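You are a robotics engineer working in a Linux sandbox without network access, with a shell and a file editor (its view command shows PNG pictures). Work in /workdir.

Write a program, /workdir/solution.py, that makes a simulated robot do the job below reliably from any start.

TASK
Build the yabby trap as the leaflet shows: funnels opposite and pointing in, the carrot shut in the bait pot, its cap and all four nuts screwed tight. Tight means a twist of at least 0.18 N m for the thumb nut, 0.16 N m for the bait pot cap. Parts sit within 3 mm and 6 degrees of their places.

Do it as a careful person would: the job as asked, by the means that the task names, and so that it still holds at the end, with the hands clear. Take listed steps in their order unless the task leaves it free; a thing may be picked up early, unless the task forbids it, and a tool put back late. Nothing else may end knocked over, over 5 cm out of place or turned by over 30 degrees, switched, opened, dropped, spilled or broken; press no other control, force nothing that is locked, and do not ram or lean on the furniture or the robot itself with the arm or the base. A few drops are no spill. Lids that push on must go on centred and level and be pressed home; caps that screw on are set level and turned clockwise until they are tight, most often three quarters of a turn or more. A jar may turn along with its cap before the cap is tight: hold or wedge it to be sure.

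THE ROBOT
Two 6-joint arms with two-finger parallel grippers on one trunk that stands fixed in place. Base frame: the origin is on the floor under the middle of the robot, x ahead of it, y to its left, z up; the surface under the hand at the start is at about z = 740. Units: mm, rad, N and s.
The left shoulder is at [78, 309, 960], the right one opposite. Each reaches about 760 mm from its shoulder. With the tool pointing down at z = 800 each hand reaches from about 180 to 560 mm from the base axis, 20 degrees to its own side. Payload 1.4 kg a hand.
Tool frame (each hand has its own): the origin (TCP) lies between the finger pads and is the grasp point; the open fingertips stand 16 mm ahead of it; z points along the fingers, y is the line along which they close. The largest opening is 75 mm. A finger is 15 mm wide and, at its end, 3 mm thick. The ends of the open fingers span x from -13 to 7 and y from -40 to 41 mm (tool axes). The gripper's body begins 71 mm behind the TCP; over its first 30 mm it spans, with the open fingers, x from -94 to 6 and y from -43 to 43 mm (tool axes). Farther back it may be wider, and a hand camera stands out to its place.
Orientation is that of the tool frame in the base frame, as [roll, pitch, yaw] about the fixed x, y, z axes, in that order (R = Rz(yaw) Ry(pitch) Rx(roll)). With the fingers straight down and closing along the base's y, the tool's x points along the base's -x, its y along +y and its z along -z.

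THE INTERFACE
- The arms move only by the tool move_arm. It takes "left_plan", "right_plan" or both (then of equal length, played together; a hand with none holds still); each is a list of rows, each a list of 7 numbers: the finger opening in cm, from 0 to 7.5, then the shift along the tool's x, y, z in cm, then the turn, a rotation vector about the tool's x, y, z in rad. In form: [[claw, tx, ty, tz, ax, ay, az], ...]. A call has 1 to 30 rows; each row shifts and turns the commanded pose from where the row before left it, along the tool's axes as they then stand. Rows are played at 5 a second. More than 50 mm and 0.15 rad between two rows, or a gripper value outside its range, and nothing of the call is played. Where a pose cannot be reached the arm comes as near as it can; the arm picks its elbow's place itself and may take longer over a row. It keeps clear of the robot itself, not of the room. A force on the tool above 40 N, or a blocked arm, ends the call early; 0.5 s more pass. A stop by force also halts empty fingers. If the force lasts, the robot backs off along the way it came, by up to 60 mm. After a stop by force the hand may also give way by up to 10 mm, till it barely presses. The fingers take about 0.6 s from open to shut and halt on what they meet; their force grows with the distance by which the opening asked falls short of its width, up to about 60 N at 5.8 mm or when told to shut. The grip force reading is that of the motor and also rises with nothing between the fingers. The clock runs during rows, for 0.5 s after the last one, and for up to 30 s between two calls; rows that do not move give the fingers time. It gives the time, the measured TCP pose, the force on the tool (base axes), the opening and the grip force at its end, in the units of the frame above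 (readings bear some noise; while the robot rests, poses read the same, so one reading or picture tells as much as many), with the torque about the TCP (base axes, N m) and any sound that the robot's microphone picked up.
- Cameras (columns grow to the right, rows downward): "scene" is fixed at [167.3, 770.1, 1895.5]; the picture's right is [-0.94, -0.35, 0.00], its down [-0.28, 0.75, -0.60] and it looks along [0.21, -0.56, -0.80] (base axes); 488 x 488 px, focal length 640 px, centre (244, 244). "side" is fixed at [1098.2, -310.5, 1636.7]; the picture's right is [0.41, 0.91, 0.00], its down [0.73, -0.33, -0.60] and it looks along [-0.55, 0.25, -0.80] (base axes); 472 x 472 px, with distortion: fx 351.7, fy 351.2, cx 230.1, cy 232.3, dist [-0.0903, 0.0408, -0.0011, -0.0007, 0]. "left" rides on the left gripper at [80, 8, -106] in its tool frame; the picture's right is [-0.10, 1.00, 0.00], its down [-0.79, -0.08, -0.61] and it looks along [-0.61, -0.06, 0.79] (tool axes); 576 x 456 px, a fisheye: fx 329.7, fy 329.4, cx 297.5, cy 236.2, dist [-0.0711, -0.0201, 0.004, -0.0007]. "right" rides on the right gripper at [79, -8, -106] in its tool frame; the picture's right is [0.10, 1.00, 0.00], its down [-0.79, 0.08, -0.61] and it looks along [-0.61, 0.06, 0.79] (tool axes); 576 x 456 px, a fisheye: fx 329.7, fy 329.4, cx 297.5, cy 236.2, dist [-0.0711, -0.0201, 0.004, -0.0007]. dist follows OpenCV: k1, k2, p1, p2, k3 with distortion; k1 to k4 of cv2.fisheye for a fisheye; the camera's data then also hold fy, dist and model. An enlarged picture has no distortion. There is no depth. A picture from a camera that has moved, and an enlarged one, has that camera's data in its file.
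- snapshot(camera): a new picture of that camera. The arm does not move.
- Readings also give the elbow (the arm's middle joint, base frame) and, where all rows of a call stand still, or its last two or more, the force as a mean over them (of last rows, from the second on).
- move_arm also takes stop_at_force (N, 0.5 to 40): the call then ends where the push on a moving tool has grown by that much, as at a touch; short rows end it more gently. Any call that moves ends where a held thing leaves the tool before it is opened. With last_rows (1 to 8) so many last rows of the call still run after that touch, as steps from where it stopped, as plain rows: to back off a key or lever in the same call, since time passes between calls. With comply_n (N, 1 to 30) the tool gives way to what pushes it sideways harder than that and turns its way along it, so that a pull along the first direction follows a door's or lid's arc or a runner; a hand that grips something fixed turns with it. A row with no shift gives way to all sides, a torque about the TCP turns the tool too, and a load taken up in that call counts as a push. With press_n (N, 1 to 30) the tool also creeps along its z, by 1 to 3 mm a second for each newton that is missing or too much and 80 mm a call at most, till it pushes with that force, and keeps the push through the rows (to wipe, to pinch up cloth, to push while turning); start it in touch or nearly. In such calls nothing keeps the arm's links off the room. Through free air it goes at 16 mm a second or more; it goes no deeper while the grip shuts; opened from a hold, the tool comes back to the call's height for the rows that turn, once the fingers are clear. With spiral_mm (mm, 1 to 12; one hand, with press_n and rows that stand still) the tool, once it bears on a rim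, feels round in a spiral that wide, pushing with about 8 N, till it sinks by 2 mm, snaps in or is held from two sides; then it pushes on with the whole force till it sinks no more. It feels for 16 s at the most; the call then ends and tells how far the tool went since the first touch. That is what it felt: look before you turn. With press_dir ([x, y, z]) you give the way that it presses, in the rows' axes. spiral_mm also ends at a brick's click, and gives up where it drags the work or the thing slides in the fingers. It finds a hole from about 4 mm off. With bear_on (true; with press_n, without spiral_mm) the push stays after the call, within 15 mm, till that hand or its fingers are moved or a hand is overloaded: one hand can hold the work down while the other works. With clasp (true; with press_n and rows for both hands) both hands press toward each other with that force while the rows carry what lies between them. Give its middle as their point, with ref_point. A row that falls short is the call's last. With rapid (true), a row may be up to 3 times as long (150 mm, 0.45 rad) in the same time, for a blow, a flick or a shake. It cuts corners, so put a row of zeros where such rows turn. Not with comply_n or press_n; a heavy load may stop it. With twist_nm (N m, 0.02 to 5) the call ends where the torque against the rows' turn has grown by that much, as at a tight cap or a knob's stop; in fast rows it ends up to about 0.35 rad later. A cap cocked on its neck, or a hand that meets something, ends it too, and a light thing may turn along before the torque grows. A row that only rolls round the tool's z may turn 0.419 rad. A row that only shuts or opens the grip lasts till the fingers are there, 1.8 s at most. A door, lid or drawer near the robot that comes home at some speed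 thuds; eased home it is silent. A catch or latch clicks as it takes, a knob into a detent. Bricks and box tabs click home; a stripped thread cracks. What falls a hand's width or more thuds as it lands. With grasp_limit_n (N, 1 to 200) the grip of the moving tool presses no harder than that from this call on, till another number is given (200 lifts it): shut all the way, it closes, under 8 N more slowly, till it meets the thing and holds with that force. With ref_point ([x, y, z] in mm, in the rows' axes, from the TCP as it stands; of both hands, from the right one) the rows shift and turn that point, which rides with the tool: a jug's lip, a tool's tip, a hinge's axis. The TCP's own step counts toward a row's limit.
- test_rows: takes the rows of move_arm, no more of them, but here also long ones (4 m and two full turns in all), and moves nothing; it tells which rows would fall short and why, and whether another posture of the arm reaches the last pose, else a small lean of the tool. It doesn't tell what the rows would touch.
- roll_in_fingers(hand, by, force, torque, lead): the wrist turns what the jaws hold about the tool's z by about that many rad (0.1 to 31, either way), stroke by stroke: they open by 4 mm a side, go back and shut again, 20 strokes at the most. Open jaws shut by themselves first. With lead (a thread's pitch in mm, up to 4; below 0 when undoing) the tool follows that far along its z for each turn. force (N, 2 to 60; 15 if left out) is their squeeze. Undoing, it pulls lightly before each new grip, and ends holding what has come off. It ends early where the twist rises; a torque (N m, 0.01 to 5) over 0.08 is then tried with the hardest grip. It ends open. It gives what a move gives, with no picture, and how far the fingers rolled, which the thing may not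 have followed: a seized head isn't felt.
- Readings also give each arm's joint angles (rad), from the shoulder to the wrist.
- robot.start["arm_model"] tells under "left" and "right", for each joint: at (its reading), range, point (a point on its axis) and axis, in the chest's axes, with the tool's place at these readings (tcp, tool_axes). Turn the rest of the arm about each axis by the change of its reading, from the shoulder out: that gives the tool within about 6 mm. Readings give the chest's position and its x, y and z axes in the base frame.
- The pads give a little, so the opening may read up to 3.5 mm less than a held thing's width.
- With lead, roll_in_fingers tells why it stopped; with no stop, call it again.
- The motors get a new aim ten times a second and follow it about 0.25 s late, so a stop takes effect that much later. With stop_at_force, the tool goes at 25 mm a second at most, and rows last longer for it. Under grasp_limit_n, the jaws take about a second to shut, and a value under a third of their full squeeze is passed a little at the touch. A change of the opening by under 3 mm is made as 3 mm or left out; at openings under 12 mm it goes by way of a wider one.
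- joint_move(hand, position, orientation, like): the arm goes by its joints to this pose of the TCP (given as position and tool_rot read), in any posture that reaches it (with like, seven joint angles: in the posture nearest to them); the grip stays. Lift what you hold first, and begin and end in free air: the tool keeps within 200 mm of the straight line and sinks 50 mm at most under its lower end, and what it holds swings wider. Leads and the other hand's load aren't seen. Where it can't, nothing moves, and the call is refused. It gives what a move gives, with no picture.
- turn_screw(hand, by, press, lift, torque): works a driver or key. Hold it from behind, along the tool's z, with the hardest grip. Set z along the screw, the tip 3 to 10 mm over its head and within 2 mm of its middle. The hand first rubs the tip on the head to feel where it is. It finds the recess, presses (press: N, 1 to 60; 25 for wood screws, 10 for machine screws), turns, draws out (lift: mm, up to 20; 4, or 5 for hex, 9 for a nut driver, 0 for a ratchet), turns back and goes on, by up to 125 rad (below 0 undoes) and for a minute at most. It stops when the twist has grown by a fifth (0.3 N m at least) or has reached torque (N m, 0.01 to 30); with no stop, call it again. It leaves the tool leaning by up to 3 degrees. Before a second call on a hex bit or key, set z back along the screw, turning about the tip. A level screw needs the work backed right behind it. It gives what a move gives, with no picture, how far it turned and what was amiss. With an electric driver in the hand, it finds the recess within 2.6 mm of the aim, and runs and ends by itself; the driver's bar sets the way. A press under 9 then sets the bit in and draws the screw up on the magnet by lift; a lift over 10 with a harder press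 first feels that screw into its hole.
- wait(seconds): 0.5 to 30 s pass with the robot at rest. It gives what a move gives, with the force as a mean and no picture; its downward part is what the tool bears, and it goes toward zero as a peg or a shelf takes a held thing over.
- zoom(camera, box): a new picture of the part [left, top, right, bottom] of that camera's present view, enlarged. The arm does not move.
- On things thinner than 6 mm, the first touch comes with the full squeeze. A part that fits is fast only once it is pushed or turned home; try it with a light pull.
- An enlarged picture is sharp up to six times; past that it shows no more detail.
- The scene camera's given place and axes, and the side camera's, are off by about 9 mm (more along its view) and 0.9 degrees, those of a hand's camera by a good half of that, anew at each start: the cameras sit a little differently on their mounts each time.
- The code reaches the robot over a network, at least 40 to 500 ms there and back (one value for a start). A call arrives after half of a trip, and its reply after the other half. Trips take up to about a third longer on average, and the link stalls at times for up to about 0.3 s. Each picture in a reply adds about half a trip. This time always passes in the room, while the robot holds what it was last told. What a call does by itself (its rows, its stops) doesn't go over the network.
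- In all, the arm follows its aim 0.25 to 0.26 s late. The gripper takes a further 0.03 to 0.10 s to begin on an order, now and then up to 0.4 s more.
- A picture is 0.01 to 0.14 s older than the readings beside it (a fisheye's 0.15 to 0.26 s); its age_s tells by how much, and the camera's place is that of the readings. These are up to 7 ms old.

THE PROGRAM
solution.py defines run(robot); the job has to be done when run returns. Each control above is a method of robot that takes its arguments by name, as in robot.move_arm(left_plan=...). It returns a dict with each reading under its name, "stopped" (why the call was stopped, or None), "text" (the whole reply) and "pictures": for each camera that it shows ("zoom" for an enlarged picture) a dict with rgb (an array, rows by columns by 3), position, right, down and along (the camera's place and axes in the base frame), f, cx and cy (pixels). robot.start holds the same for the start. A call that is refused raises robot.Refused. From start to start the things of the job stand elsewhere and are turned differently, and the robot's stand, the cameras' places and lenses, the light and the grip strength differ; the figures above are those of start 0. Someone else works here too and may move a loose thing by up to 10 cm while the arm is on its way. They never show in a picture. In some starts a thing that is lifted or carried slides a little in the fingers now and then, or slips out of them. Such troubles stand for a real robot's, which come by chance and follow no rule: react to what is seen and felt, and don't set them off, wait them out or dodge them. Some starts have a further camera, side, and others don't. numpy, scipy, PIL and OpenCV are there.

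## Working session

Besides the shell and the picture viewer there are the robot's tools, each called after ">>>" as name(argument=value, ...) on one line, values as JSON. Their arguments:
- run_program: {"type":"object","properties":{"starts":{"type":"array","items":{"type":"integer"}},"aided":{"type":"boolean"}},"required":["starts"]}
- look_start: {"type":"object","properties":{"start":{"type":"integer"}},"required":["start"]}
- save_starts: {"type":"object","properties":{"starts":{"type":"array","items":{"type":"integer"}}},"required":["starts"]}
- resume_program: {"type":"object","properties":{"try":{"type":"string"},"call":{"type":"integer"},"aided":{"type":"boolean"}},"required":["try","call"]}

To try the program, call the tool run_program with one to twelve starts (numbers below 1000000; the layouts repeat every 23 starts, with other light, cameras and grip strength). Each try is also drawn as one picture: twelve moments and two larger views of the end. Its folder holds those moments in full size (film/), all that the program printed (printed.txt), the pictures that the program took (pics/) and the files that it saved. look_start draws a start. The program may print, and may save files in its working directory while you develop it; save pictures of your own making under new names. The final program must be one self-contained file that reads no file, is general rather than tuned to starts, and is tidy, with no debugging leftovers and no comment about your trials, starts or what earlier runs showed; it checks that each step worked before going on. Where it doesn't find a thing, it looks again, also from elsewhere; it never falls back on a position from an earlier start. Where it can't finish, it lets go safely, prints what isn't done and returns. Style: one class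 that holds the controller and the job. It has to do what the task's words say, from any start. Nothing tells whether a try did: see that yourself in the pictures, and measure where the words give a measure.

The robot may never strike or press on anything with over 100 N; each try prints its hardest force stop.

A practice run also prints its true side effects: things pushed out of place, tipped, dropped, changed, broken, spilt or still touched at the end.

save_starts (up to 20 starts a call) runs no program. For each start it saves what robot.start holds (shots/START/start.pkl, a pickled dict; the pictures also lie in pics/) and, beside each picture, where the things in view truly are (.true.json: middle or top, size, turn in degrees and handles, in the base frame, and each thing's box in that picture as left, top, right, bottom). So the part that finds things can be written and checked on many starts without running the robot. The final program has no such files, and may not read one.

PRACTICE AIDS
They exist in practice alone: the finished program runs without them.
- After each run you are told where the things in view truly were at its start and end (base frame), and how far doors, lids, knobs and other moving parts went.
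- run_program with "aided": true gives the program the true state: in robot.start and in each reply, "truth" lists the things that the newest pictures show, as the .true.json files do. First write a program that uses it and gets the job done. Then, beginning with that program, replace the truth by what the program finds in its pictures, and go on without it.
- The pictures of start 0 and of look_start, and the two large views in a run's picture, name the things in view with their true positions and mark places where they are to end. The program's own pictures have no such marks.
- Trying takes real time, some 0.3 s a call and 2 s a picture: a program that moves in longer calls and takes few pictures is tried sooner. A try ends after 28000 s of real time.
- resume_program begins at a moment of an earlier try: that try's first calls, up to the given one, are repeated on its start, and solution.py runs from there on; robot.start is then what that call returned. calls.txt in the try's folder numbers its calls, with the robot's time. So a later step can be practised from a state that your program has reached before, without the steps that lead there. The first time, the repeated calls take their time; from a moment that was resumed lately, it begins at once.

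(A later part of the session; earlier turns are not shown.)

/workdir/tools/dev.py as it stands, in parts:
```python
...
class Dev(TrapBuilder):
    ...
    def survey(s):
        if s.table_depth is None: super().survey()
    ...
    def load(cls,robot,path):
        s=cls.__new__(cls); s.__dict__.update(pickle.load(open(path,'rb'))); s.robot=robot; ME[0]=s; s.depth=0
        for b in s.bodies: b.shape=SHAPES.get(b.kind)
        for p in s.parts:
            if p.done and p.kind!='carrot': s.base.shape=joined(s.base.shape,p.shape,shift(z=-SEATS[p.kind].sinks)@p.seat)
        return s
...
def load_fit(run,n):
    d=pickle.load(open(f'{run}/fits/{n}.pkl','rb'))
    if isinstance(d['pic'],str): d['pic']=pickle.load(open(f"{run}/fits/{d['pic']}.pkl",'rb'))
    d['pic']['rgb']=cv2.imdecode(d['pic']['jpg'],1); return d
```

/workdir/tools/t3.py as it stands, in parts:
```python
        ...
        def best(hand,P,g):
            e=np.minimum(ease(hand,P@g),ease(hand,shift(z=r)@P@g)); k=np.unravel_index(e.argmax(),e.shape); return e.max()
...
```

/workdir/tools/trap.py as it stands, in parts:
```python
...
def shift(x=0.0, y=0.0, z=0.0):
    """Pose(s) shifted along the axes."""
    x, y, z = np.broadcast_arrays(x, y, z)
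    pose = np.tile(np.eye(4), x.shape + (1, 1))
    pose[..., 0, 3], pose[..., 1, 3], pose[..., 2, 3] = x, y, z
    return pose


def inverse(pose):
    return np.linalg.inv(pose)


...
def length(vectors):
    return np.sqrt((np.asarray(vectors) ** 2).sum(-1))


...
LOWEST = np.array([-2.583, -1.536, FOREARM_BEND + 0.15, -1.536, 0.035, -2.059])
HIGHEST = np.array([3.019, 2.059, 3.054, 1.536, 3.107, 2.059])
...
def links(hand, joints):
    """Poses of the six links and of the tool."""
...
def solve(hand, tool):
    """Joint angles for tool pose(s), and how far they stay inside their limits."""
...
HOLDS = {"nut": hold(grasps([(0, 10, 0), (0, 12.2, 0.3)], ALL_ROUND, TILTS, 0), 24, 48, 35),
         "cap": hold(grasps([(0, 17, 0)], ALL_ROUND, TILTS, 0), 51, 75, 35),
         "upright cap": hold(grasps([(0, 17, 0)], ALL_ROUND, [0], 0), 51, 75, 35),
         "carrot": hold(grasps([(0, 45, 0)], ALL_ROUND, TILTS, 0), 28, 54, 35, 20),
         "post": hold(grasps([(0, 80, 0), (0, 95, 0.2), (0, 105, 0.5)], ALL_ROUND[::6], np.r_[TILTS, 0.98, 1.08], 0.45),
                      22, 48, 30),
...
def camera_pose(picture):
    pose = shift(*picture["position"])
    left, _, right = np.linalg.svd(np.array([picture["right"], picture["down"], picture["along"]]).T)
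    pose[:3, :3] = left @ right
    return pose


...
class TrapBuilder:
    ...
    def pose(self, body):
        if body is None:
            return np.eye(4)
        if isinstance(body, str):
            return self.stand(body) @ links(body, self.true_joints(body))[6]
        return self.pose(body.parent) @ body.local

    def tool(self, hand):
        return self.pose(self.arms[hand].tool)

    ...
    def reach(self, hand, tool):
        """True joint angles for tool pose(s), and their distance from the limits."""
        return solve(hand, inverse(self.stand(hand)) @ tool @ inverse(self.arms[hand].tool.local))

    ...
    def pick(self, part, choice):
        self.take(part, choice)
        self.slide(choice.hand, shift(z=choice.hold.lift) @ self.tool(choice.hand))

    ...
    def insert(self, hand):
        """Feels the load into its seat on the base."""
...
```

View /workdir/v/z.png

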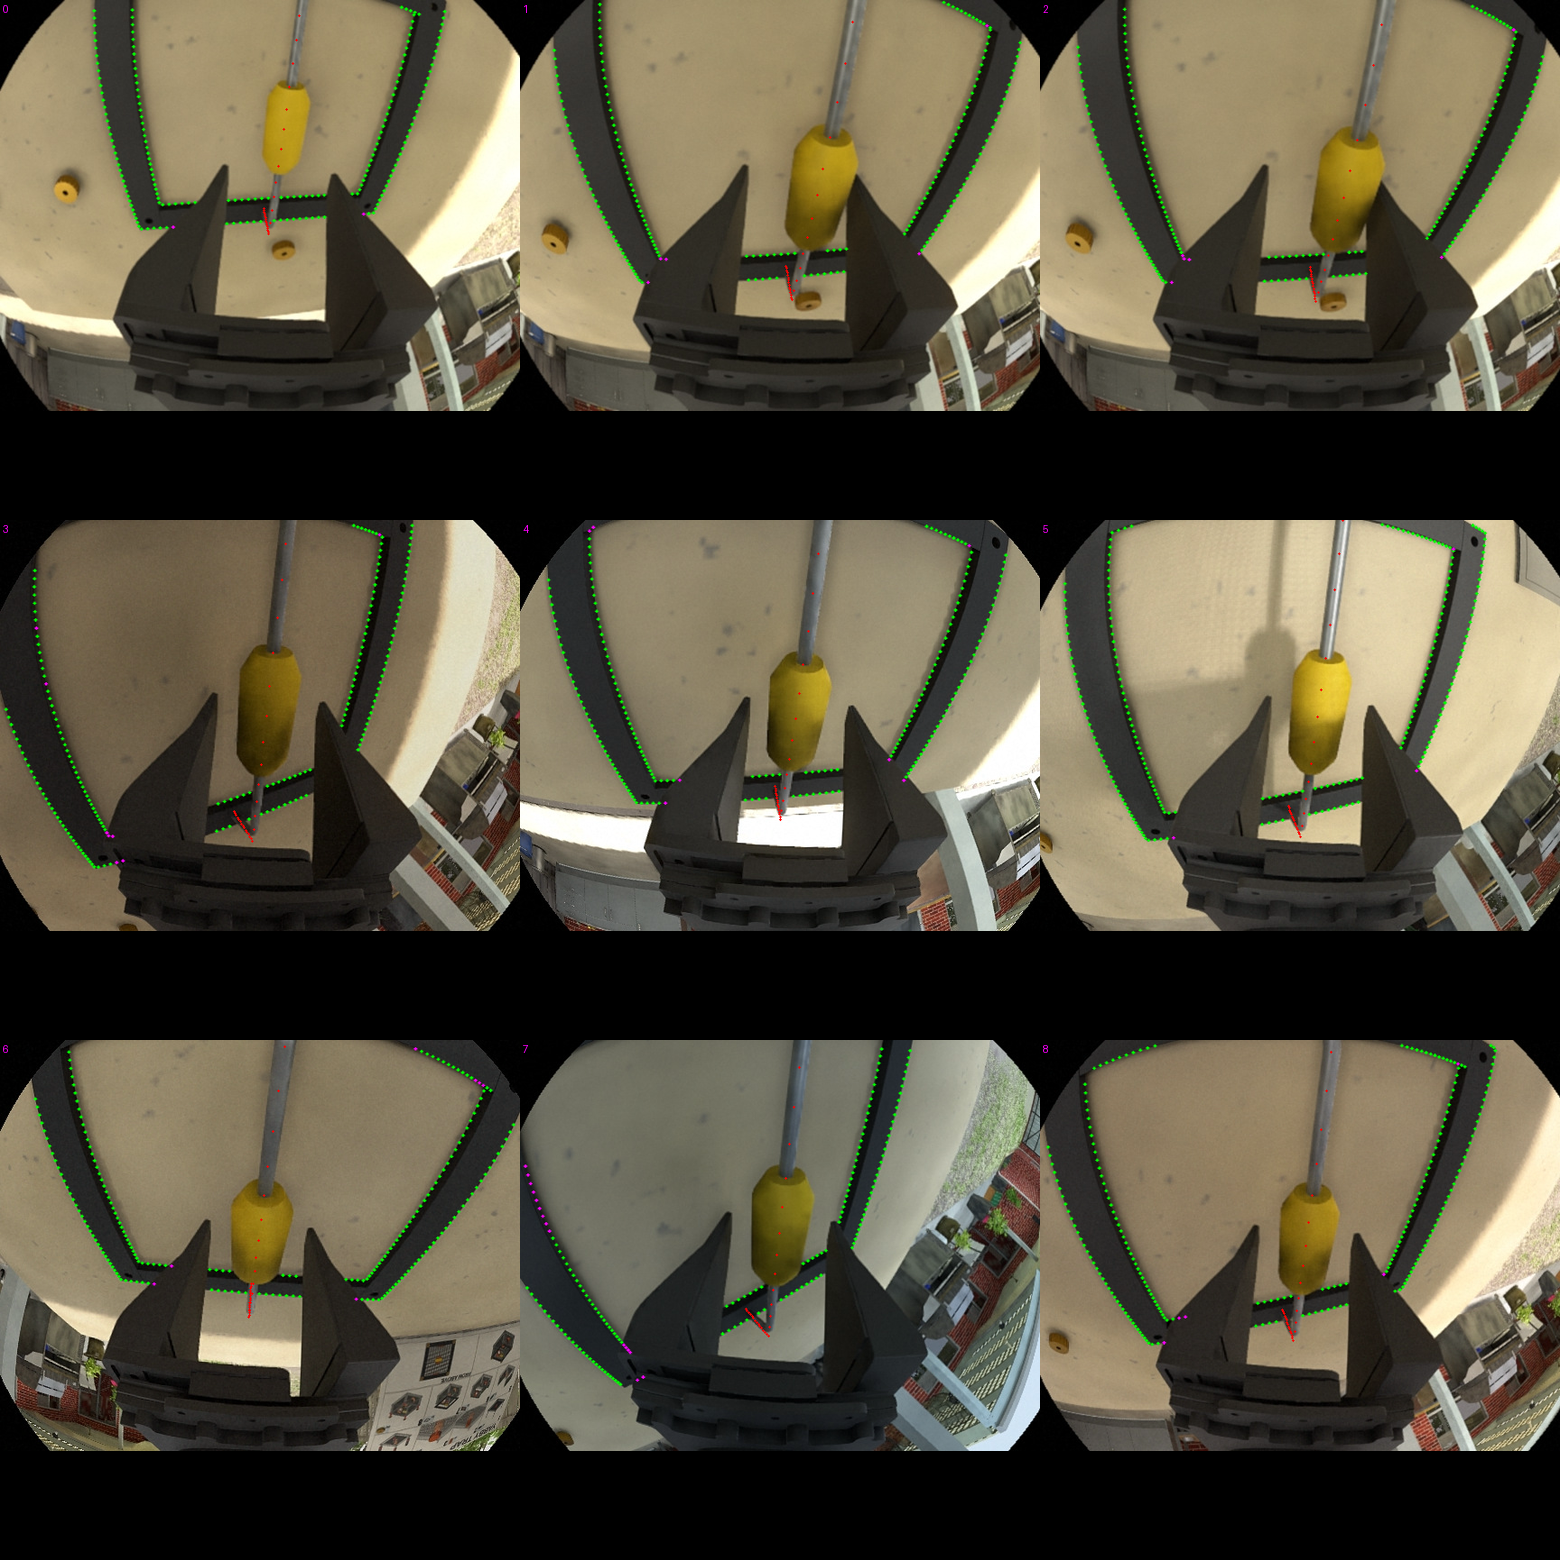

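```bash
cd /workdir; cat > /tmp/t11.py <<'E'
import sys; sys.path.insert(0,'/workdir/tools')
from dev import *
np.set_printoptions(precision=3)
for st,f,ns in ((311,'s523',(644,646,648)),):
    run='runs/035_start%d'%st
    s=Dev.load(None,run+'/'+f+'.pkl')
    for n in ns:
        d=load_fit(run,n); q,m=solve('right',camera_pose(d['pic'])@inverse(s.arms['right'].mount)); print(q,m, q-LOWEST, HIGHEST-q)
        print(links('right',q)[6][:3,3], d['camera'][:3,3], d['world'][:3,3], (inverse(s.cameras['right'].local)@np.eye(4))[:3,3], (s.cameras['right'].local@d['fit'].pose@shift(z=36))[:3,3])
    print(s.arms['right'].errors)
E
python3 /tmp/t11.py; grep -h "right root" runs/035_start311/log.txt | cut -c1-260 | sed -n '1p;5p;12p;13p;14p;17p'
```

```text
[0.092 1.064 0.728 1.075 1.749 1.632] 0.33786174560401816 [2.675 2.6   0.338 2.611 1.714 3.691] [2.927 0.995 2.326 0.461 1.358 0.427]
[ 628.447 -233.455  857.578] [ 581.664 -153.908  933.146] [ 625.594 -252.246  740.005] [  5.096  -4.709 125.719] [ 2.929  4.561 74.799]
[0.08  1.228 0.669 0.983 1.748 1.608] 0.2787069313164595 [2.663 2.764 0.279 2.519 1.713 3.667] [2.939 0.831 2.385 0.553 1.359 0.451]
[ 642.102 -239.099  790.364] [ 594.944 -161.142  865.669] [ 628.419 -251.972  739.958] [  5.096  -4.709 125.719] [0.063 7.754 5.277]
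[0.079 1.268 0.595 1.031 1.748 1.611] 0.20474729695796146 [2.662 2.804 0.205 2.567 1.713 3.67 ] [2.94  0.791 2.459 0.505 1.359 0.448]
[ 642.753 -239.806  787.963] [ 596.872 -161.234  863.524] [ 632.566 -250.391  740.414] [  5.096  -4.709 125.719] [-0.212 10.436  4.401]
[[-0.012  0.002  0.002  0.094  0.009 -0.017]
 [ 0.    -0.     0.     0.     0.     0.   ]
 [ 0.     0.001  0.001  0.008  0.009  0.   ]
 [-0.002 -0.001 -0.    -0.    -0.001 -0.   ]
 [ 0.     0.     0.     0.001  0.002  0.   ]]
  95  144  right root [  3.4 -16.8   0.1   6.7  -0.3   4. ] off [-13.2   3.5  29.   60.5   8.5 -19.8] flex [ 0.   0.8  1.6  6.4  3.4 -0. ] back [-2.2 -0.6 -0.3 -0.  -0.8 -0.6] sag [ 2.7  0.3 -2.7  1.8  1.8  0. ] tool [-1.  -0.1 -0.4 -0.2  0.7 -1.3] mount [-4. 
 262  468  right root [  4.3 -15.7   0.2   8.   -0.4  -3.9] off [-13.1   5.1  -0.4  91.9   8.3 -19.1] flex [ 0.   0.7  1.   7.4  7.3 -0. ] back [-2.  -0.8 -0.4 -0.1 -0.7 -0.4] sag [ 0.  -1.6 -1.8 -0.2  1.6 -1.5] tool [-0.4 -0.8 -0.4 -0.5  0.5 -1.6] mount [-5.7
 523  909  right root [  4.5 -14.6   0.2   8.5  -0.2  -4.2] off [-11.6   2.1   2.2  93.7   9.  -16.9] flex [0.  0.8 0.6 8.  9.1 0. ] back [-2.2 -0.6 -0.2 -0.  -0.8 -0.1] sag [ 0.8 -2.1 -5.8  3.5  0.4  2. ] tool [-0.4 -0.8 -0.3 -0.4  0.2 -1.3] mount [-5.8 -5.2 
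 572  978  right root [  4.8 -14.7   0.2   8.    0.6  -4.1] off [-13.3   2.4   0.   92.6   9.1 -17.5] flex [0.  0.9 1.1 8.2 9.2 0. ] back [-2.7 -0.8 -0.1  0.1 -0.9 -0.3] sag [ 1.3  7.1 -2.1  4.6  0.3  2. ] tool [-0.6 -0.8 -0.3 -0.6 -0.1 -1.4] mount [-6.  -5.2 
 684 1277  right root [  4.7 -14.5   0.2   8.1   0.4  -4.1] off [-13.    2.5  -0.3  92.8   9.1 -17.4] flex [0.  0.9 1.1 8.3 9.  0. ] back [-2.7 -0.9 -0.   0.1 -0.9 -0.3] sag [ 3.3  7.8 -2.8  3.   1.5  2.6] tool [-0.6 -0.8 -0.3 -0.5 -0.1 -1.4] mount [-6.1 -5.2 
1014 2124  right root [  3.9 -14.8   0.2   7.7   0.2  -4. ] off [-12.3   3.7   1.8  89.6   9.3 -16.6] flex [0.  0.8 0.9 9.3 6.  0. ] back [-2.8 -0.9  0.   0.2 -1.1 -0.5] sag [ 0.7  4.9 -8.9  0.3  1.  -0.5] tool [-0.8 -0.7 -0.3 -0.6 -0.  -1.4] mount [-5.2 -5.5 
```

```bash
cd /workdir; cat > solution.py <<'E'
import sys; sys.path.insert(0,'/workdir/tools')
from dev import *
class D(Dev):
    loud=False
    def call(s,control,**k):
        r=super().call(control,**k)
        if s.loud:
            a=s.arms['right']; R=s.reply
            print(control,'real',R['right_joint angles'],'mine',np.round(a.joints,3).tolist(),'pos',R['right_position'],'F',R['right_force'],r)
        return r
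    def play(s,hand,aims,**k):
        if s.loud: print('  aim',np.round(aims[-1],3).tolist(),links(hand,aims[-1])[6][:3,3])
        return super().play(hand,aims,**k)
    def see(s,hand,part):
        r=super().see(hand,part)
        if s.loud: print('  rim in tool',(inverse(s.tool(hand))@s.pose(part)@shift(z=36))[:3,3], s.pose(part)[:3,3])
        return r
def run(robot):
    s=D(robot); s.survey(); rim=[p for p in s.parts if p.kind=='rim'][0]
    H=HOLDS['rim']; best=None
    for g in H.grasps:
        if length(g[:3,3]-[.6,1.6,44.9])<.3 or length(g[:3,3]-[-.6,-1.6,44.9])<.3:
            q,m=s.reach('right',s.pose(rim)@g)
            if q[5]>1 and (best is None or m>best[0]): best=m,g
    print(best); s.loud=True
    s.pick(rim,SimpleNamespace(hand='right',hold=H,grasp=best[1]))
E
grep -n "cap" runs/035_start307/log.txt | grep -v "fit " | head; awk '/> screw cap/{f=1} /> mount post/{f=0} f' runs/035_start307/log.txt | cut -c1-200 | head -70
```

```text
29:  11   12    > confirm right cap@0,0 330.75 -67.75 0.00
205:  58   81    < plan_haul [A(21, 4, 4) [cap@333,-66 nut@409,-97]] 
206:  58   81    > set_aside cap@333,-66 A(21, 4, 4)
207:  58   81     > take cap@333,-66 choice(right tilt 0 at [ 1.   0.3 26. ] goal P(280 -440 740 y-46 t0) cost 1.89)
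389: 134  202  > mount cap
390: 134  202   > fetch cap
415: 136  202    > take cap@280,-440 choice(right tilt 0 at [ 1.  0. 26.] goal P(316 1 785 y46 t0) cost 0.68)
420: 142  215   < fetch cap@280,-440 
443: 151  239   > screw cap@315,0 right
453: 161  250   > height_over_seat cap@315,0
 151  239   > screw cap@315,0 right
 152  240    grip 0 r tcp [312.6   1.3 813.5] lag [ -2  16  12   5 -20   2] F [-0.4, 1.5, 3.2] T [-0.1, -0.04, -0.06] gap 51.0 24.8
 153  241    STOPPED move_arm stopped in row 3 (right hand): the torque grew by the amount asked; the commanded pose is now the measured one
 153  241    pushed miss [-1.8  2.1  2. ] r tcp [313.    0.1 811.5] lag [0 0 0 0 0 0] F [3.4, 4.9, 1.8] T [-0.26, 0.21, -0.07] gap 51.2 24.9
 153  241    > stands_twist right
 154  242     grip 0 r tcp [312.8   0.1 811.4] lag [ 0  0  0 -1  2 -2] F [1.1, 1.8, 0.0] T [-0.19, 0.07, -0.02] gap 50.8 55.8
 158  246    < stands_twist True 
 158  246    > release right
 159  247     pushed miss [ 0.3 -0.   0.1] r tcp [313.   -1.8 811.4] lag [ 1 -2  5 -3  0 13] F [3.1, 3.6, -0.1] T [-0.54, 0.33, -0.01] gap 50.8 55.4
 160  248     grip 75 r tcp [312.7  -2.  811.4] lag [ 0 -2  4 -3  0  5] F [0.7, 2.8, 0.0] T [-0.02, 0.04, 0.04] gap 74.8 0.0
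 161  250   > height_over_seat cap@315,0
 162  250    fit 252 right base match 0.88 n 269 surprise 2.0 stout -0.5 move [-0.  -0.   0.1 -0.7 -1.1  0.3]
 162  250    fit 253 right cap match 0.75 n 42 surprise 1.3 stout 1.1 move [ 0.  -0.   0.  -0.4  0.2  0.4]
 162  250   < height_over_seat 7.54 
 162  250  < mount SETBACK the cap stands 8 mm too high
 162  250  > recover
 162  250   > search
 162  250  > mount cap
 162  250   > screw cap@315,0 None
 162  250    > go right P(315 -0 834 y-15 t0) P(316 -2 812 y113 t0)
 165  253    fit 254 right base match 0.83 n 272 surprise 2.8 stout -0.5 move [-0.1  0.1  0.1 -0.6 -0.6 -1.1]
 165  253    fit 255 right cap match 0.75 n 50 surprise 1.6 stout 1.2 move [-0.  -0.1 -0.  -0.  -0.2 -0.5]
 167  257    grip 0 r tcp [314.6  -1.4 810.1] lag [-3  8  2 -4 -1 -4] F [-1.5, -3.1, 1.1] T [0.13, -0.06, -0.03] gap 51.2 22.7
 169  270    pushed miss [-0.3 -0.4  0.9] r tcp [315.6  -1.5 806.9] lag [ 5 -9  7 -9  5  7] F [4.1, 2.9, -1.0] T [-0.23, 0.35, 0.09] gap 51.2 23.0
 170  271    grip 75 r tcp [315.5  -1.6 806.8] lag [ 5 -9  6 -9  5  9] F [1.7, -0.5, 0.0] T [0.01, 0.1, 0.05] gap 75.0 0.1
 171  275    pushed miss [ 0.4 -1.5 -1.8] r tcp [315.1  -1.7 809.9] lag [ -4 -13  -1   3   0  -5] F [0.8, 2.1, -0.6] T [0.0, 0.0, -0.05] gap 75.0 0.1
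 172  275    fit 256 right base match 0.81 n 279 surprise 2.8 stout -0.5 move [ 0.1 -0.1 -0.3  1.5 -1.1  0.6]
 172  275    fit 257 right cap match 0.72 n 56 surprise 1.4 stout 1.2 move [-0.  -0.1 -0.  -0.2 -0.1 -0.3]
 174  279    grip 0 r tcp [315.1  -1.8 808.1] lag [-2  1 -2  1  2  1] F [0.2, 0.6, 0.1] T [0.01, 0.02, -0.02] gap 51.0 22.7
 176  294    pushed miss [-1.7  1.7  2. ] r tcp [315.2  -0.7 805.9] lag [ 1 -8  3 -4 14 13] F [2.2, 1.5, 1.0] T [0.04, -0.01, 0.08] gap 50.8 22.2
 177  295    grip 75 r tcp [315.9  -1.2 805.4] lag [ 1 -9  3 -3  9 10] F [1.0, 0.9, -0.1] T [0.02, 0.1, 0.05] gap 74.8 0.1
 178  299    pushed miss [ 0.9 -1.2 -1.5] r tcp [316.4  -2.3 807.6] lag [ -2 -16   6  -4   1  -5] F [1.7, 3.6, -0.6] T [-0.04, -0.02, -0.04] gap 74.8 0.1
 179  299    fit 258 right base match 0.83 n 278 surprise 1.4 stout -0.5 move [ 0.  -0.  -0.2  0.8 -0.2  0.2]
 179  299    fit 259 right cap match 0.73 n 54 surprise 1.3 stout 1.2 move [-0.  -0.1 -0.  -0.1  0.  -0.1]
 181  303    grip 0 r tcp [315.5  -1.7 806.2] lag [ 4 -6 -4  5  4 -1] F [1.8, 1.8, 0.2] T [0.06, 0.05, 0.03] gap 50.4 21.5
 182  308    STOPPED move_arm stopped in row 11 (right hand): the torque grew by the amount asked; the commanded pose is now the measured one
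 182  308    pushed miss [-1.   0.5  3.6] r tcp [314.7  -1.2 805.7] lag [0 0 0 0 0 0] F [2.1, 2.6, 0.8] T [0.15, -0.4, -0.16] gap 50.4 21.3
 182  308    > stands_twist right
 183  309     grip 0 r tcp [314.4  -1.2 805.7] lag [-1 -1  2 -2 -1 -1] F [-0.1, 0.6, 0.9] T [0.0, -0.15, -0.15] gap 50.2 55.1
 184  310    < stands_twist True 
 184  310    > release right
 185  311     pushed miss [-0.3 -0.2  0.1] r tcp [314.2  -1.5 805.6] lag [-1  0 -2  1  0  4] F [-2.6, -2.6, -0.1] T [0.07, -0.09, -0.01] gap 50.2 55.2
 186  312     grip 75 r tcp [314.6  -1.5 805.7] lag [-1  0 -3  2 -2  7] F [0.9, 0.1, -1.0] T [-0.01, 0.01, -0.05] gap 75.0 0.1
 187  314   > height_over_seat cap@316,-1
 188  314    fit 260 right base match 0.86 n 283 surprise 2.1 stout -0.5 move [ 0.1  0.   0.1 -1.   1.6  0.1]
 188  314    fit 261 right cap match 0.81 n 42 surprise 1.4 stout 1.2 move [-0.   0.  -0.   0.2  0.3  0.1]
 188  314   < height_over_seat 1.46 
 188  314  SAVED s188
 188  314  left root [  2.4 -20.    0.   -0.3  -2.1   2.6] off [  0.   10.6   2.5 -45.5 -38.9 -30.2] flex [ 0.   0.6  0.3  5.8  3.6 -0. ] back [-2.3 -0.5 -0.2 -0.1 -0.8 -0.5] sag [-1.1  3.7 -5.1  2.3 
 188  314  right root [  6.2 -23.7   0.    5.3   1.5  -1.4] off [ 4.1 11.7  4.7  7.1 61.3  7.7] flex [0.  0.6 0.3 5.1 2.9 0. ] back [-1.9 -0.6 -0.2 -0.4 -0.6 -0.5] sag [-0.1  0.1 -6.4  4.4 -0.7  0.8] 
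```

>>> run_program(starts=[311])

```text
start 311: the program crashed; ended at 144 s after 97 calls; force stops 0; side effects: none; picture: runs/036_start311/film.png
truly, at the start (base frame, mm): yabby trap base middle [595.0, 47.0, 811.0], turned -87.0 degrees; corner post middle [477.0, 559.0, 796.0], turned -112.0 degrees; mesh wall middle [539.0, 244.0, 800.0], turned -1.0 degrees; corner post middle [438.0, 489.0, 796.0], turned -117.0 degrees; mesh wall middle [540.0, 298.0, 800.0], turned -1.0 degrees; corner post middle [647.0, 523.0, 796.0], turned -84.0 degrees; funnel wall middle [541.0, 361.0, 800.0], turned -1.0 degrees; corner post middle [488.0, 488.0, 796.0], turned -78.0 degrees; funnel wall middle [542.0, 415.0, 800.0], turned -1.0 degrees; carrot chunk middle [467.0, -436.0, 764.0], turned -132.0 degrees; top rim middle [639.0, -243.0, 764.0], turned -87.0 degrees; thumb nut middle [334.0, 70.0, 746.0], turned 157.0 degrees; thumb nut middle [382.0, -42.0, 746.0], turned -56.0 degrees; thumb nut middle [456.0, -313.0, 746.0], turned -88.0 degrees; thumb nut middle [676.0, -420.0, 746.0], turned -136.0 degrees; bait pot cap middle [381.0, -199.0, 752.0], turned 55.0 degrees
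truly, at the end (base frame, mm): yabby trap base middle [595.0, 47.0, 811.0], turned -87.0 degrees; corner post middle [477.0, 559.0, 796.0], turned -112.0 degrees; mesh wall middle [539.0, 244.0, 800.0], turned -1.0 degrees; corner post middle [438.0, 489.0, 796.0], turned -117.0 degrees; mesh wall middle [540.0, 298.0, 800.0], turned -1.0 degrees; corner post middle [647.0, 523.0, 796.0], turned -84.0 degrees; funnel wall middle [541.0, 361.0, 800.0], turned -1.0 degrees; corner post middle [488.0, 488.0, 796.0], turned -78.0 degrees; funnel wall middle [542.0, 415.0, 800.0], turned -1.0 degrees; carrot chunk middle [467.0, -436.0, 764.0], turned -132.0 degrees; top rim middle [689.0, -242.0, 764.0], turned -86.0 degrees; thumb nut middle [334.0, 70.0, 746.0], turned 157.0 degrees; thumb nut middle [382.0, -42.0, 746.0], turned -56.0 degrees; thumb nut middle [456.0, -313.0, 746.0], turned -88.0 degrees; thumb nut middle [676.0, -420.0, 746.0], turned -136.0 degrees; bait pot cap middle [381.0, -199.0, 752.0], turned 55.0 degrees
(np.float64(0.33993287796054983), array([[ 1. , -0. , -0.2,  0.6],
       [-0. , -1. , -0.2,  1.6],
       [-0.2,  0.2, -1. , 44.9],
       [ 0. ,  0. ,  0. ,  1. ]]))
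  aim [0.106, 1.113, 0.673, 1.091, 1.753, 1.635] [ 631.4 -226.3  847. ]
move_arm real [0.105, 1.122, 0.0, 0.684, 1.103, 1.745, 1.634] mine [0.104, 1.121, 0.688, 1.099, 1.746, 1.634] pos [624.8, -226.8, 837.1] F [-6.0, -1.0, -2.1] None
  rim in tool [-3.9  9.4 59. ] [ 625.5 -251.6  740. ]
Traceback (most recent call last):
  File "solution.py", line 26, in run
    s.pick(rim,SimpleNamespace(hand='right',hold=H,grasp=best[1]))
    ~~~~~~^^^^^^^^^^^^^^^^^^^^^^^^^^^^^^^^^^^^^^^^^^^^^^^^^^^^^^^^
  File "/workdir/tools/trap.py", line 1584, in pick
    self.take(part, choice)
    ~~~~~~~~~^^^^^^^^^^^^^^
  File "/workdir/tools/dev.py", line 98, in method
    try: r=getattr(super(Dev,s),name)(*a,**k)
           ~~~~~~~~~~~~~~~~~~~~~~~~~~^^^^^^^^
  File "/workdir/tools/trap.py", line 1570, in take
    raise self.lose(part, "is not where it was")
trap.Setback: the rim is not where it was
```

```bash
cd /workdir; sed -i 's/s.survey(); rim=/s.survey(); s.persist(s.place_base); s.persist(s.recheck); rim=/' solution.py; grep -n "> screw nut\|stands_twist\|< height_over_seat\|> mount nut" runs/035_start314/log.txt | awk '/mount nut/{f=1} f' | cut -c1-150; for s in 307 308 310 311 312 313 314; do echo $s $(grep "< height_over_seat" runs/035_start$s/log.txt | awk '{print $5}'); done
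```

```text
1230: 508  831  > mount nut
1323: 550  913   > screw nut@207,-116 None
1412: 631 1163    > stands_twist right
1414: 638 1171    < stands_twist True 
1424: 642 1175   < height_over_seat -1.31 
1429: 642 1175  > mount nut
1483: 665 1218   > screw nut@422,117 None
1564: 739 1438    > stands_twist left
1566: 742 1441    < stands_twist True 
1576: 746 1445   < height_over_seat -0.21 
1581: 746 1445  > mount nut
1650: 780 1513   > screw nut@430,-108 None
1739: 859 1762    > stands_twist right
1741: 861 1764    < stands_twist True 
1751: 865 1769   < height_over_seat -0.34 
1756: 865 1769  > mount nut
1815: 901 1830   > screw nut@200,108 None
1882: 964 2008    > stands_twist left
1884: 970 2015    < stands_twist True 
1894: 974 2019   < height_over_seat 0.56 
307 7.54 1.46 -0.40 -0.41 0.23 0.21 1.42 -0.84 -1.41 -0.46 0.69 0.30 -0.08 -0.52 -0.59
308 1.19 -0.16 -0.43 -0.03 0.16 1.13 -1.09 -0.80 -0.84 0.59 -0.98 -0.47 -1.92 -0.67
310 0.84 0.06 -0.38 0.87 0.47 3.44 -0.77 0.35 -0.56 0.77 -0.85 -2.32 -0.51 -0.86
311 1.09 -0.23 -0.37 0.10 0.11 0.50 -1.29 -1.38 -0.37 0.17 -1.08 0.70 -0.30 -0.79
312 0.94 -0.03 0.23 0.16 -0.36 2.27 -0.57 -0.58 -1.22 0.63 0.96 -0.18 -0.94 -0.41
313 0.52 -0.19 -0.22 0.02 0.63 -0.25 -0.71 -0.70 -0.69 -0.21 0.56 -0.58 -0.72 -1.07
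314 0.52 -0.21 -0.31 -0.09 -0.13 2.20 -1.41 -1.28 -1.14 0.11 -1.31 -0.21 -0.34 0.56
```

>>> run_program(starts=[311])

```text
start 311: the program ran to its end; ended at 255 s after 166 calls; force stops 1, the hardest at 40 N; side effects: yt rim is still touched; picture: runs/037_start311/film.png
truly, at the start (base frame, mm): yabby trap base middle [595.0, 47.0, 811.0], turned -87.0 degrees; corner post middle [477.0, 559.0, 796.0], turned -112.0 degrees; mesh wall middle [539.0, 244.0, 800.0], turned -1.0 degrees; corner post middle [438.0, 489.0, 796.0], turned -117.0 degrees; mesh wall middle [540.0, 298.0, 800.0], turned -1.0 degrees; corner post middle [647.0, 523.0, 796.0], turned -84.0 degrees; funnel wall middle [541.0, 361.0, 800.0], turned -1.0 degrees; corner post middle [488.0, 488.0, 796.0], turned -78.0 degrees; funnel wall middle [542.0, 415.0, 800.0], turned -1.0 degrees; carrot chunk middle [467.0, -436.0, 764.0], turned -132.0 degrees; top rim middle [639.0, -243.0, 764.0], turned -87.0 degrees; thumb nut middle [334.0, 70.0, 746.0], turned 157.0 degrees; thumb nut middle [382.0, -42.0, 746.0], turned -56.0 degrees; thumb nut middle [456.0, -313.0, 746.0], turned -88.0 degrees; thumb nut middle [676.0, -420.0, 746.0], turned -136.0 degrees; bait pot cap middle [381.0, -199.0, 752.0], turned 55.0 degrees
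truly, at the end (base frame, mm): yabby trap base middle [327.0, 10.0, 811.0], turned -89.0 degrees; corner post middle [477.0, 559.0, 796.0], turned -112.0 degrees; mesh wall middle [539.0, 244.0, 800.0], turned -1.0 degrees; corner post middle [438.0, 489.0, 796.0], turned -117.0 degrees; mesh wall middle [540.0, 298.0, 800.0], turned -1.0 degrees; corner post middle [647.0, 523.0, 796.0], turned -84.0 degrees; funnel wall middle [541.0, 361.0, 800.0], turned -1.0 degrees; corner post middle [488.0, 488.0, 796.0], turned -78.0 degrees; funnel wall middle [542.0, 415.0, 800.0], turned -1.0 degrees; carrot chunk middle [467.0, -436.0, 764.0], turned -132.0 degrees; top rim middle [629.0, -244.0, 814.0], turned -87.0 degrees; thumb nut middle [307.0, 247.0, 746.0], turned -180.0 degrees; thumb nut middle [317.0, -313.0, 746.0], turned -103.0 degrees; thumb nut middle [456.0, -313.0, 746.0], turned -88.0 degrees; thumb nut middle [676.0, -420.0, 746.0], turned -136.0 degrees; bait pot cap middle [381.0, -199.0, 752.0], turned 55.0 degrees
(np.float64(0.3317009581937148), array([[ 1. , -0. , -0.2,  0.6],
       [-0. , -1. , -0.2,  1.6],
       [-0.2,  0.2, -1. , 44.9],
       [ 0. ,  0. ,  0. ,  1. ]]))
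  aim [0.106, 1.113, 0.669, 1.105, 1.755, 1.638] [ 629.  -226.6  846.8]
move_arm real [0.105, 1.096, 0.0, 0.702, 1.087, 1.745, 1.632] mine [0.104, 1.093, 0.706, 1.085, 1.747, 1.631] pos [627.1, -226.3, 847.5] F [-12.6, -0.9, -2.3] None
  rim in tool [-3.8 10.2 66.2] [ 629.3 -254.3  740. ]
  aim [0.069, 1.251, 0.61, 1.0, 1.748, 1.604] [ 649.6 -245.4  794.8]
move_arm real [0.072, 1.244, 0.0, 0.607, 1.002, 1.745, 1.606] mine [0.071, 1.242, 0.611, 1.0, 1.745, 1.605] pos [650.7, -243.3, 800.0] F [-4.8, -0.2, 0.1] None
  aim [0.084, 1.241, 0.626, 1.005, 1.747, 1.617] [ 645.7 -236.5  795.6]
move_arm real [0.079, 1.246, 0.0, 0.606, 1.019, 1.745, 1.614] mine [0.079, 1.246, 0.606, 1.018, 1.744, 1.613] pos [647.0, -239.1, 798.1] F [-1.6, -1.1, -0.3] None
  rim in tool [ 1.1  5.3 13.3] [ 633.7 -254.   739.4]
  aim [0.079, 1.308, 0.505, 1.066, 1.748, 1.607] [ 649.3 -239.1  791.4]
move_arm real [0.077, 1.279, 0.0, 0.51, 1.035, 1.745, 1.609] mine [0.077, 1.278, 0.512, 1.033, 1.745, 1.608] pos [660.4, -239.0, 809.0] F [-20.4, -1.8, 1.0] None
  aim [0.076, 1.314, 0.518, 1.074, 1.747, 1.612] [ 644.  -241.2  783.7]
move_arm real [0.077, 1.325, 0.0, 0.55, 1.084, 1.745, 1.611] mine [0.076, 1.326, 0.548, 1.085, 1.745, 1.61] pos [631.3, -242.0, 767.0] F [15.7, 0.8, -1.7] stopped in row 3 (right hand): the force on the tool passed its limit at 40 N (the readings are from after the stop); the commanded pose is now the measured one
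  rim in tool [ -5.8  17.5 -17.7] [ 627.7 -256.2  740.5]
  aim [0.066, 1.241, 0.614, 1.027, 1.739, 1.614] [ 644.2 -245.6  797.6]
move_arm real [0.07, 1.23, 0.0, 0.639, 1.004, 1.744, 1.611] mine [0.07, 1.228, 0.644, 1.0, 1.744, 1.613] pos [645.0, -244.5, 797.2] F [3.6, 0.8, -2.5] None
  aim [0.066, 1.241, 0.614, 1.027, 1.739, 1.614] [ 644.2 -245.6  797.6]
move_arm real [0.068, 1.218, 0.0, 0.642, 1.014, 1.744, 1.609] mine [0.069, 1.221, 0.636, 1.019, 1.744, 1.611] pos [643.7, -245.0, 802.3] F [-9.0, -0.5, -2.0] None
  aim [0.069, 1.2, 0.508, 1.14, 1.742, 1.616] [ 647.6 -244.4  847.3]
move_arm real [0.072, 1.173, 0.0, 0.555, 1.119, 1.745, 1.614] mine [0.071, 1.174, 0.552, 1.119, 1.745, 1.613] pos [645.8, -243.7, 849.4] F [-11.7, -2.8, -2.9] None
```

```bash
cd /workdir; sed -n 1782,1896p runs/035_start314/log.txt | grep -v "grip 48\|base match" | cut -c1-190
```

```text
 887 1804     fit 843 right nut match 0.96 n 16 surprise 0.9 stout -0.6 move [ 0.2  0.2 -0.1  0.6 -0.2 -0.7]
 888 1804     fit 845 right nut match 0.99 n 25 surprise 0.9 stout -0.0 move [ 0.1  0.1  0.1 -0.1  0.1  0.2]
 888 1804    < aim_at True 
 888 1804    > tap_in right P(200 109 882 y77 t0)
 889 1808     pushed miss [-1.  -0.4  0.4] r tcp [196.8 104.  900. ] lag [  2   6  11 -14   6   3] F [0.6, -0.7, 0.9] T [0.08, 0.04, -0.04] gap 24.4 60.1
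 889 1808     > wiggle right P(200 109 882 y77 t0) 0
 890 1809      pushed miss [-0.8 -0.6 -0.2] r tcp [196.9 103.8 899.8] lag [ -7  13  17 -13   4  -4] F [-0.8, 3.4, 3.9] T [-0.06, -0.07, 0.0] gap 24.4 59.8
 890 1809     < wiggle [-0.9 -0.7 -2.8] 
 890 1809     > wiggle right P(199 108 882 y77 t0) 2
 891 1815      pushed miss [-0.3  0.  -0.1] r tcp [196.5 103.7 899.6] lag [ 3 30  0  1  1  4] F [0.0, -4.2, 2.7] T [0.06, 0.03, 0.01] gap 24.4 60.1
 891 1815     < wiggle [-0.3  0.1 -2.9] 
 892 1817     pushed miss [ 0.2 -0.6  0.8] r tcp [198.8 104.7 899.9] lag [-6 10  7 -8  0 -7] F [-1.3, 2.2, 2.3] T [-0.04, 0.01, -0.04] gap 24.4 59.8
 892 1817     > wiggle right P(201 110 882 y77 t0) 0
 893 1818      pushed miss [-0.3 -0.6 -0.4] r tcp [198.4 104.6 899.5] lag [-2 28  3  7  1 -3] F [-0.9, -3.9, 1.3] T [0.05, -0.04, 0.01] gap 24.4 60.0
 893 1818     < wiggle [-0.3 -0.6 -3. ] 
 894 1820     pushed miss [ 0.6 -0.9 -0.7] r tcp [197.7 105.5 897.9] lag [ 6 11 -2  0  2  4] F [0.8, 1.1, 0.5] T [-0.03, 0.03, -0.01] gap 24.4 60.1
 894 1820     > wiggle right P(200 111 882 y77 t0) 0
 895 1821      pushed miss [ 0.8 -0.8 -4.2] r tcp [198.  105.6 893.7] lag [ 3 16  7  6  3 -2] F [-0.6, -3.0, 1.1] T [0.09, 0.07, -0.03] gap 24.4 59.7
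 895 1821     < wiggle [ 0.8 -1.  -8.9] 
 895 1821    < tap_in True 
 896 1822    grip 0 r tcp [197.7 105.8 893.9] lag [ 2 18  4  9  2 -2] F [-0.3, -3.3, 1.2] T [0.06, 0.05, 0.01] gap 25.0 15.3
 896 1822    > lower right P(200 109 876 y77 t0)
 897 1824     pushed miss [ 0.1  1.5 -1.5] r tcp [197.9 105.9 894.5] lag [ 0 -8 -3 14  3 -2] F [1.1, 4.7, -1.5] T [-0.09, 0.02, -0.03] gap 25.0 15.2
 897 1824    > wiggle right P(200 109 876 y77 t0) 0 0.00 2.00
 898 1825     pushed miss [ 0.1  1.  -1.1] r tcp [197.9 105.4 893.5] lag [-1 26 14 15  4 -2] F [-1.7, -4.4, 1.8] T [-0.04, -0.05, -0.01] gap 25.0 14.5
 898 1825    < wiggle [ 0.1  1.1 -2.6] 
 898 1825   > release right
 899 1826    pushed miss [0.1 0.5 1.1] r tcp [198.  105.8 894.5] lag [ 2  0 -1 -5  0 -2] F [2.4, 9.6, 1.8] T [-0.14, -0.01, -0.08] gap 25.0 15.1
 901 1830   > screw nut@200,108 None
 901 1830    > go left P(201 110 918 y-112 t0) P(199 109 896 y7 t0)
 901 1830     > rest right
 902 1835     < rest True 
 904 1840    fit 849 left nut match 0.88 n 25 surprise 1.0 stout -0.8 move [ 0.   0.  -0.   0.1  0.3 -1.2]
 907 1846    grip 0 l tcp [199.9 111.3 893.8] lag [ 2  4 -2 -7  4 -1] F [-2.4, 0.8, -0.1] T [-0.03, -0.01, 0.0] gap 25.0 23.7
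 909 1857    pushed miss [-1.7  0.2  1. ] l tcp [195.7 108.6 892.5] lag [ -9   3   0  12  -3 -12] F [0.7, -3.5, -0.2] T [0.1, 0.09, 0.04] gap 24.8 23.2
 911 1862    pushed miss [-3.9  1.4  1.2] l tcp [196.2 111.1 898.3] lag [ 8  1  2 -2  6 11] F [2.4, -1.3, -0.2] T [-0.03, 0.01, -0.01] gap 47.9 0.0
 912 1862    fit 853 left nut match 0.90 n 28 surprise 0.8 stout -0.6 move [ 0.   0.  -0.   0.1 -0.1 -0.1]
 915 1868    grip 0 l tcp [199.7 109.9 893.2] lag [ 5  8 -2 -2  3  6] F [-1.2, 1.6, 0.7] T [0.0, -0.01, -0.05] gap 24.8 21.1
 917 1877    pushed miss [-1.4 -0.3  1. ] l tcp [196.4 108.  892. ] lag [ -6  -5  10   3  -8 -11] F [-0.5, -3.6, 1.2] T [-0.05, -0.08, 0.07] gap 24.8 20.6
 919 1883    pushed miss [-3.8  0.1  0.4] l tcp [195.8 109.5 897. ] lag [ 4 -4  6 -1  6  5] F [3.3, -1.2, 0.8] T [-0.04, -0.04, -0.02] gap 47.7 0.0
 920 1883    fit 857 left nut match 0.94 n 28 surprise 0.6 stout -0.6 move [ 0.   0.  -0.   0.1  0.  -0.1]
 923 1889    grip 0 l tcp [198.5 108.7 892.7] lag [-5  0 -4  1  0 -7] F [1.1, 0.1, -0.4] T [-0.03, 0.01, -0.02] gap 23.5 20.9
 925 1901    pushed miss [-1.7 -0.1  1.2] l tcp [197.1 108.5 891.7] lag [ -5   0   7   6  -5 -13] F [1.1, -5.3, 0.6] T [0.07, -0.02, 0.1] gap 23.5 20.9
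 927 1907    pushed miss [-4.  -0.8 -0.2] l tcp [195.2 108.7 895.6] lag [-1 -7  7  1  4  0] F [1.4, -1.7, -0.2] T [-0.03, -0.03, 0.02] gap 47.5 0.0
 928 1907    fit 861 left nut match 0.89 n 28 surprise 0.7 stout -0.5 move [ 0.   0.   0.   0.  -0.1 -0.2]
 931 1912    grip 0 l tcp [198.8 109.6 893.8] lag [-5 -3 -2  0  1 -5] F [2.1, -1.3, -0.6] T [0.04, 0.02, 0.04] gap 24.8 23.5
 933 1924    pushed miss [-0.6  0.7  1. ] l tcp [197.  109.  892.6] lag [ -9  -3   8   4 -11 -11] F [-1.4, -1.6, 0.0] T [-0.05, -0.08, 0.07] gap 23.3 21.9
 935 1929    pushed miss [-4.9  0.7  1.2] l tcp [194.1 110.1 896.2] lag [ 0  8  0 -1  3 -1] F [2.8, -2.0, -0.5] T [-0.02, -0.05, -0.04] gap 48.3 0.1
 936 1929    fit 865 left nut match 0.86 n 28 surprise 0.5 stout -0.4 move [-0.   0.  -0.   0.  -0.1 -0. ]
 939 1935    grip 0 l tcp [198.9 109.3 890.3] lag [ 3  9 -3  2 -2 -1] F [-0.7, 1.2, -0.1] T [0.0, -0.04, 0.0] gap 24.8 20.1
 941 1944    pushed miss [-1.1 -0.2  0.8] l tcp [196.9 108.5 888.9] lag [-6 -1  9  4 -5 -4] F [1.6, -3.4, 0.6] T [0.15, 0.08, 0.04] gap 23.3 21.3
 943 1950    pushed miss [-5.2 -0.7  0.5] l tcp [193.8 109.  894.9] lag [-4  1  5 -1  4  2] F [2.8, -1.3, 0.5] T [0.01, -0.04, -0.02] gap 48.3 0.1
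 944 1950    fit 869 left nut match 0.87 n 28 surprise 0.5 stout -0.3 move [ 0.   0.   0.  -0.  -0.  -0.1]
 947 1956    grip 0 l tcp [198.4 108.9 889.5] lag [-12  12  -6   2  -1  -9] F [-0.2, 0.1, -1.1] T [0.0, -0.03, -0.01] gap 25.0 21.0
 949 1967    pushed miss [-1.9  0.2  1. ] l tcp [196.2 108.7 888.3] lag [-13   1   7   4  -9 -15] F [0.3, -1.9, 1.3] T [-0.07, -0.09, 0.04] gap 23.1 22.5
 951 1973    pushed miss [-5.4 -1.7 -0. ] l tcp [193.4 107.8 893.6] lag [-9 -5  8 -2  3 -5] F [2.5, -2.3, 0.1] T [-0.02, -0.03, -0.07] gap 48.3 0.1
 952 1973    fit 873 left nut match 0.88 n 28 surprise 0.6 stout -0.5 move [ 0.   0.  -0.   0.1 -0.1 -0. ]
 955 1978    grip 0 l tcp [198.1 110.2 889.3] lag [-4  2 -4  9  1  2] F [-0.4, 0.4, 0.1] T [-0.04, -0.07, 0.01] gap 25.0 20.3
 957 1989    pushed miss [-2.   0.4  1.1] l tcp [195.  108.9 888.1] lag [-12   5   4   4  -5  -6] F [-0.9, 0.0, 0.7] T [0.11, -0.03, 0.04] gap 23.3 21.2
 959 1994    pushed miss [-6.5  1.3 -0.4] l tcp [192.3 110.9 892.5] lag [-3  9 -5  2  3  8] F [1.4, -0.7, 0.1] T [-0.04, 0.0, -0.02] gap 48.3 0.2
 960 1994    fit 877 left nut match 0.86 n 28 surprise 0.7 stout -0.3 move [-0.   0.  -0.  -0.  -0.1 -0.1]
 963 2000    grip 0 l tcp [197.9 108.8 888.2] lag [-9 12 -6  6  3  0] F [0.3, -0.7, 0.6] T [0.04, -0.02, -0.02] gap 24.8 22.1
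 964 2008    STOPPED move_arm stopped in row 27 (left hand): the torque grew by the amount asked; the commanded pose is now the measured one
 964 2008    pushed miss [-1.1 -1.4  1.5] l tcp [197.3 107.2 887.5] lag [0 0 0 0 0 0] F [-0.1, 0.9, -1.6] T [0.01, 0.01, -0.05] gap 23.3 22.9
 964 2008    > stands_twist left
 965 2009     grip 0 l tcp [197.1 107.2 887.5] lag [ 0  0  1 -1  2  2] F [-1.9, 1.3, -0.5] T [0.05, -0.01, -0.03] gap 23.1 57.8
 970 2015    < stands_twist True 
 970 2015    > release left
 971 2016     pushed miss [-0.9 -0.1  0. ] l tcp [197.6 106.6 887.5] lag [ 0  2  8 -4 -2 -7] F [0.2, 0.2, 0.9] T [-0.01, 0.28, 0.0] gap 22.9 57.0
 973 2019   < screw None cpu 5
 973 2019   > height_over_seat nut@198,108
 974 2019    fit 881 left nut match 0.73 n 22 surprise 3.0 stout -0.1 move [-0.  -0.   0.1 -1.6  0.8  1.5]
 974 2019   < height_over_seat 0.56 
 974 2019  < mount None cpu 7
 974 2019  SAVED s974
```

```bash
cd /workdir; ls runs/035_start314 runs/035_start314/film | head -40; grep -n "" runs/035_start314/printed.txt | head; sed -n 1565,1576p runs/035_start314/log.txt | cut -c1-190; sed -n 1408,1424p runs/035_start314/log.txt | cut -c1-190
```

```text
runs/035_start314:
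calls.txt
film
film.png
fits
log.txt
pics
printed.txt
s119.pkl
s140.pkl
s182.pkl
s212.pkl
s242.pkl
s274.pkl
s304.pkl
s339.pkl
s377.pkl
s415.pkl
s466.pkl
s508.pkl
s60.pkl
s642.pkl
s746.pkl
s865.pkl
s974.pkl
solution.py

runs/035_start314/film:
00_0s.png
01_82s.png
02_136s.png
03_257s.png
04_397s.png
05_607s.png
06_729s.png
07_925s.png
08_1156s.png
09_1525s.png
10_1770s.png
11_2028s.png
1:The trap is built.
2:977 calls 2028 s; cpu 92
 740 1439     grip 0 l tcp [424.1 115.7 890.3] lag [0 0 0 0 0 0] F [-2.3, 1.7, -0.8] T [0.01, -0.03, -0.07] gap 22.9 58.5
 742 1441    < stands_twist True 
 742 1441    > release left
 743 1442     pushed miss [-0.3 -0.7  0.4] l tcp [424.2 115.2 890.7] lag [ 2 -9 20 -4 -4 -3] F [6.9, -3.7, 2.4] T [0.04, 0.28, 0.06] gap 22.9 58.2
 744 1443     grip 48 l tcp [421.5 116.7 887.6] lag [ 3 -7  3  1 -3 -2] F [4.1, -2.6, 1.3] T [0.08, 0.01, 0.01] gap 47.9 0.0
 745 1445   < screw None cpu 5
 745 1445   > height_over_seat nut@422,115
 746 1445    fit 755 left base match 0.63 n 464 surprise 2.4 stout 0.3 move [ 0.   0.   0.3  1.   1.3 -0.3]
 746 1445    fit 756 left base match 0.62 n 466 surprise 1.2 stout 0.3 move [ 0.  -0.   0.4  1.1  1.4 -0.2]
 746 1445    fit 757 left base match 0.63 n 465 surprise 0.7 stout 0.3 move [ 0.   0.   0.4  1.1  1.3 -0.2]
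 746 1445    fit 758 left nut match 0.85 n 21 surprise 0.5 stout -0.4 move [ 0.  -0.   0.   0.1 -0.1 -0.1]
 746 1445   < height_over_seat -0.21 
 627 1156    fit 688 right nut match 0.75 n 27 surprise 3.6 stout -0.2 move [ 0.  -0.   0.1 -0.5 -0.8  0.2]
 630 1161    grip 0 r tcp [ 203.9 -115.5  888. ] lag [-14  10 -12   6   1 -18] F [-0.2, -3.5, 1.3] T [0.12, 0.07, 0.06] gap 24.6 21.3
 631 1163    STOPPED move_arm stopped in row 4 (right hand): the torque grew by the amount asked; the commanded pose is now the measured one
 631 1163    pushed miss [-4.3  2.9  1.9] r tcp [ 203.5 -114.2  887.7] lag [0 0 0 0 0 0] F [-1.6, -1.3, -0.4] T [-0.02, -0.13, -0.08] gap 23.3 21.9
 631 1163    > stands_twist right
 632 1164     grip 0 r tcp [ 203.2 -113.9  887.8] lag [-3  0  0  0 -2 -1] F [0.7, -0.4, 0.6] T [0.13, -0.02, 0.0] gap 23.1 58.3
 638 1171    < stands_twist True 
 638 1171    > release right
 639 1172     pushed miss [ 0.3  0.4 -0. ] r tcp [ 203.2 -113.8  887.6] lag [-1  1 -2  7  0  0] F [0.4, -0.4, 0.5] T [-0.08, 0.17, -0.03] gap 23.1 57.9
 640 1173     grip 48 r tcp [ 204.1 -112.7  888.3] lag [-1  3 -1 10 -2  1] F [1.0, 1.2, 0.8] T [0.04, -0.01, -0.02] gap 48.1 0.0
 641 1175   < screw None cpu 5
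 641 1175   > height_over_seat nut@207,-115
 642 1175    fit 689 right base match 0.60 n 357 surprise 2.5 stout 0.9 move [-0.   0.1  0.2 -0.8  1.  -0.6]
 642 1175    fit 690 right base match 0.61 n 355 surprise 1.9 stout 0.7 move [-0.1  0.1  0.2 -0.9  1.2 -0.8]
 642 1175    fit 691 right base match 0.60 n 356 surprise 1.8 stout 0.8 move [-0.1  0.1  0.2 -0.9  1.2 -0.7]
 642 1175    fit 692 right nut match 0.77 n 21 surprise 1.2 stout 0.4 move [ 0.  -0.  -0.  -0.5  0.3 -0. ]
 642 1175   < height_over_seat -1.31 
```

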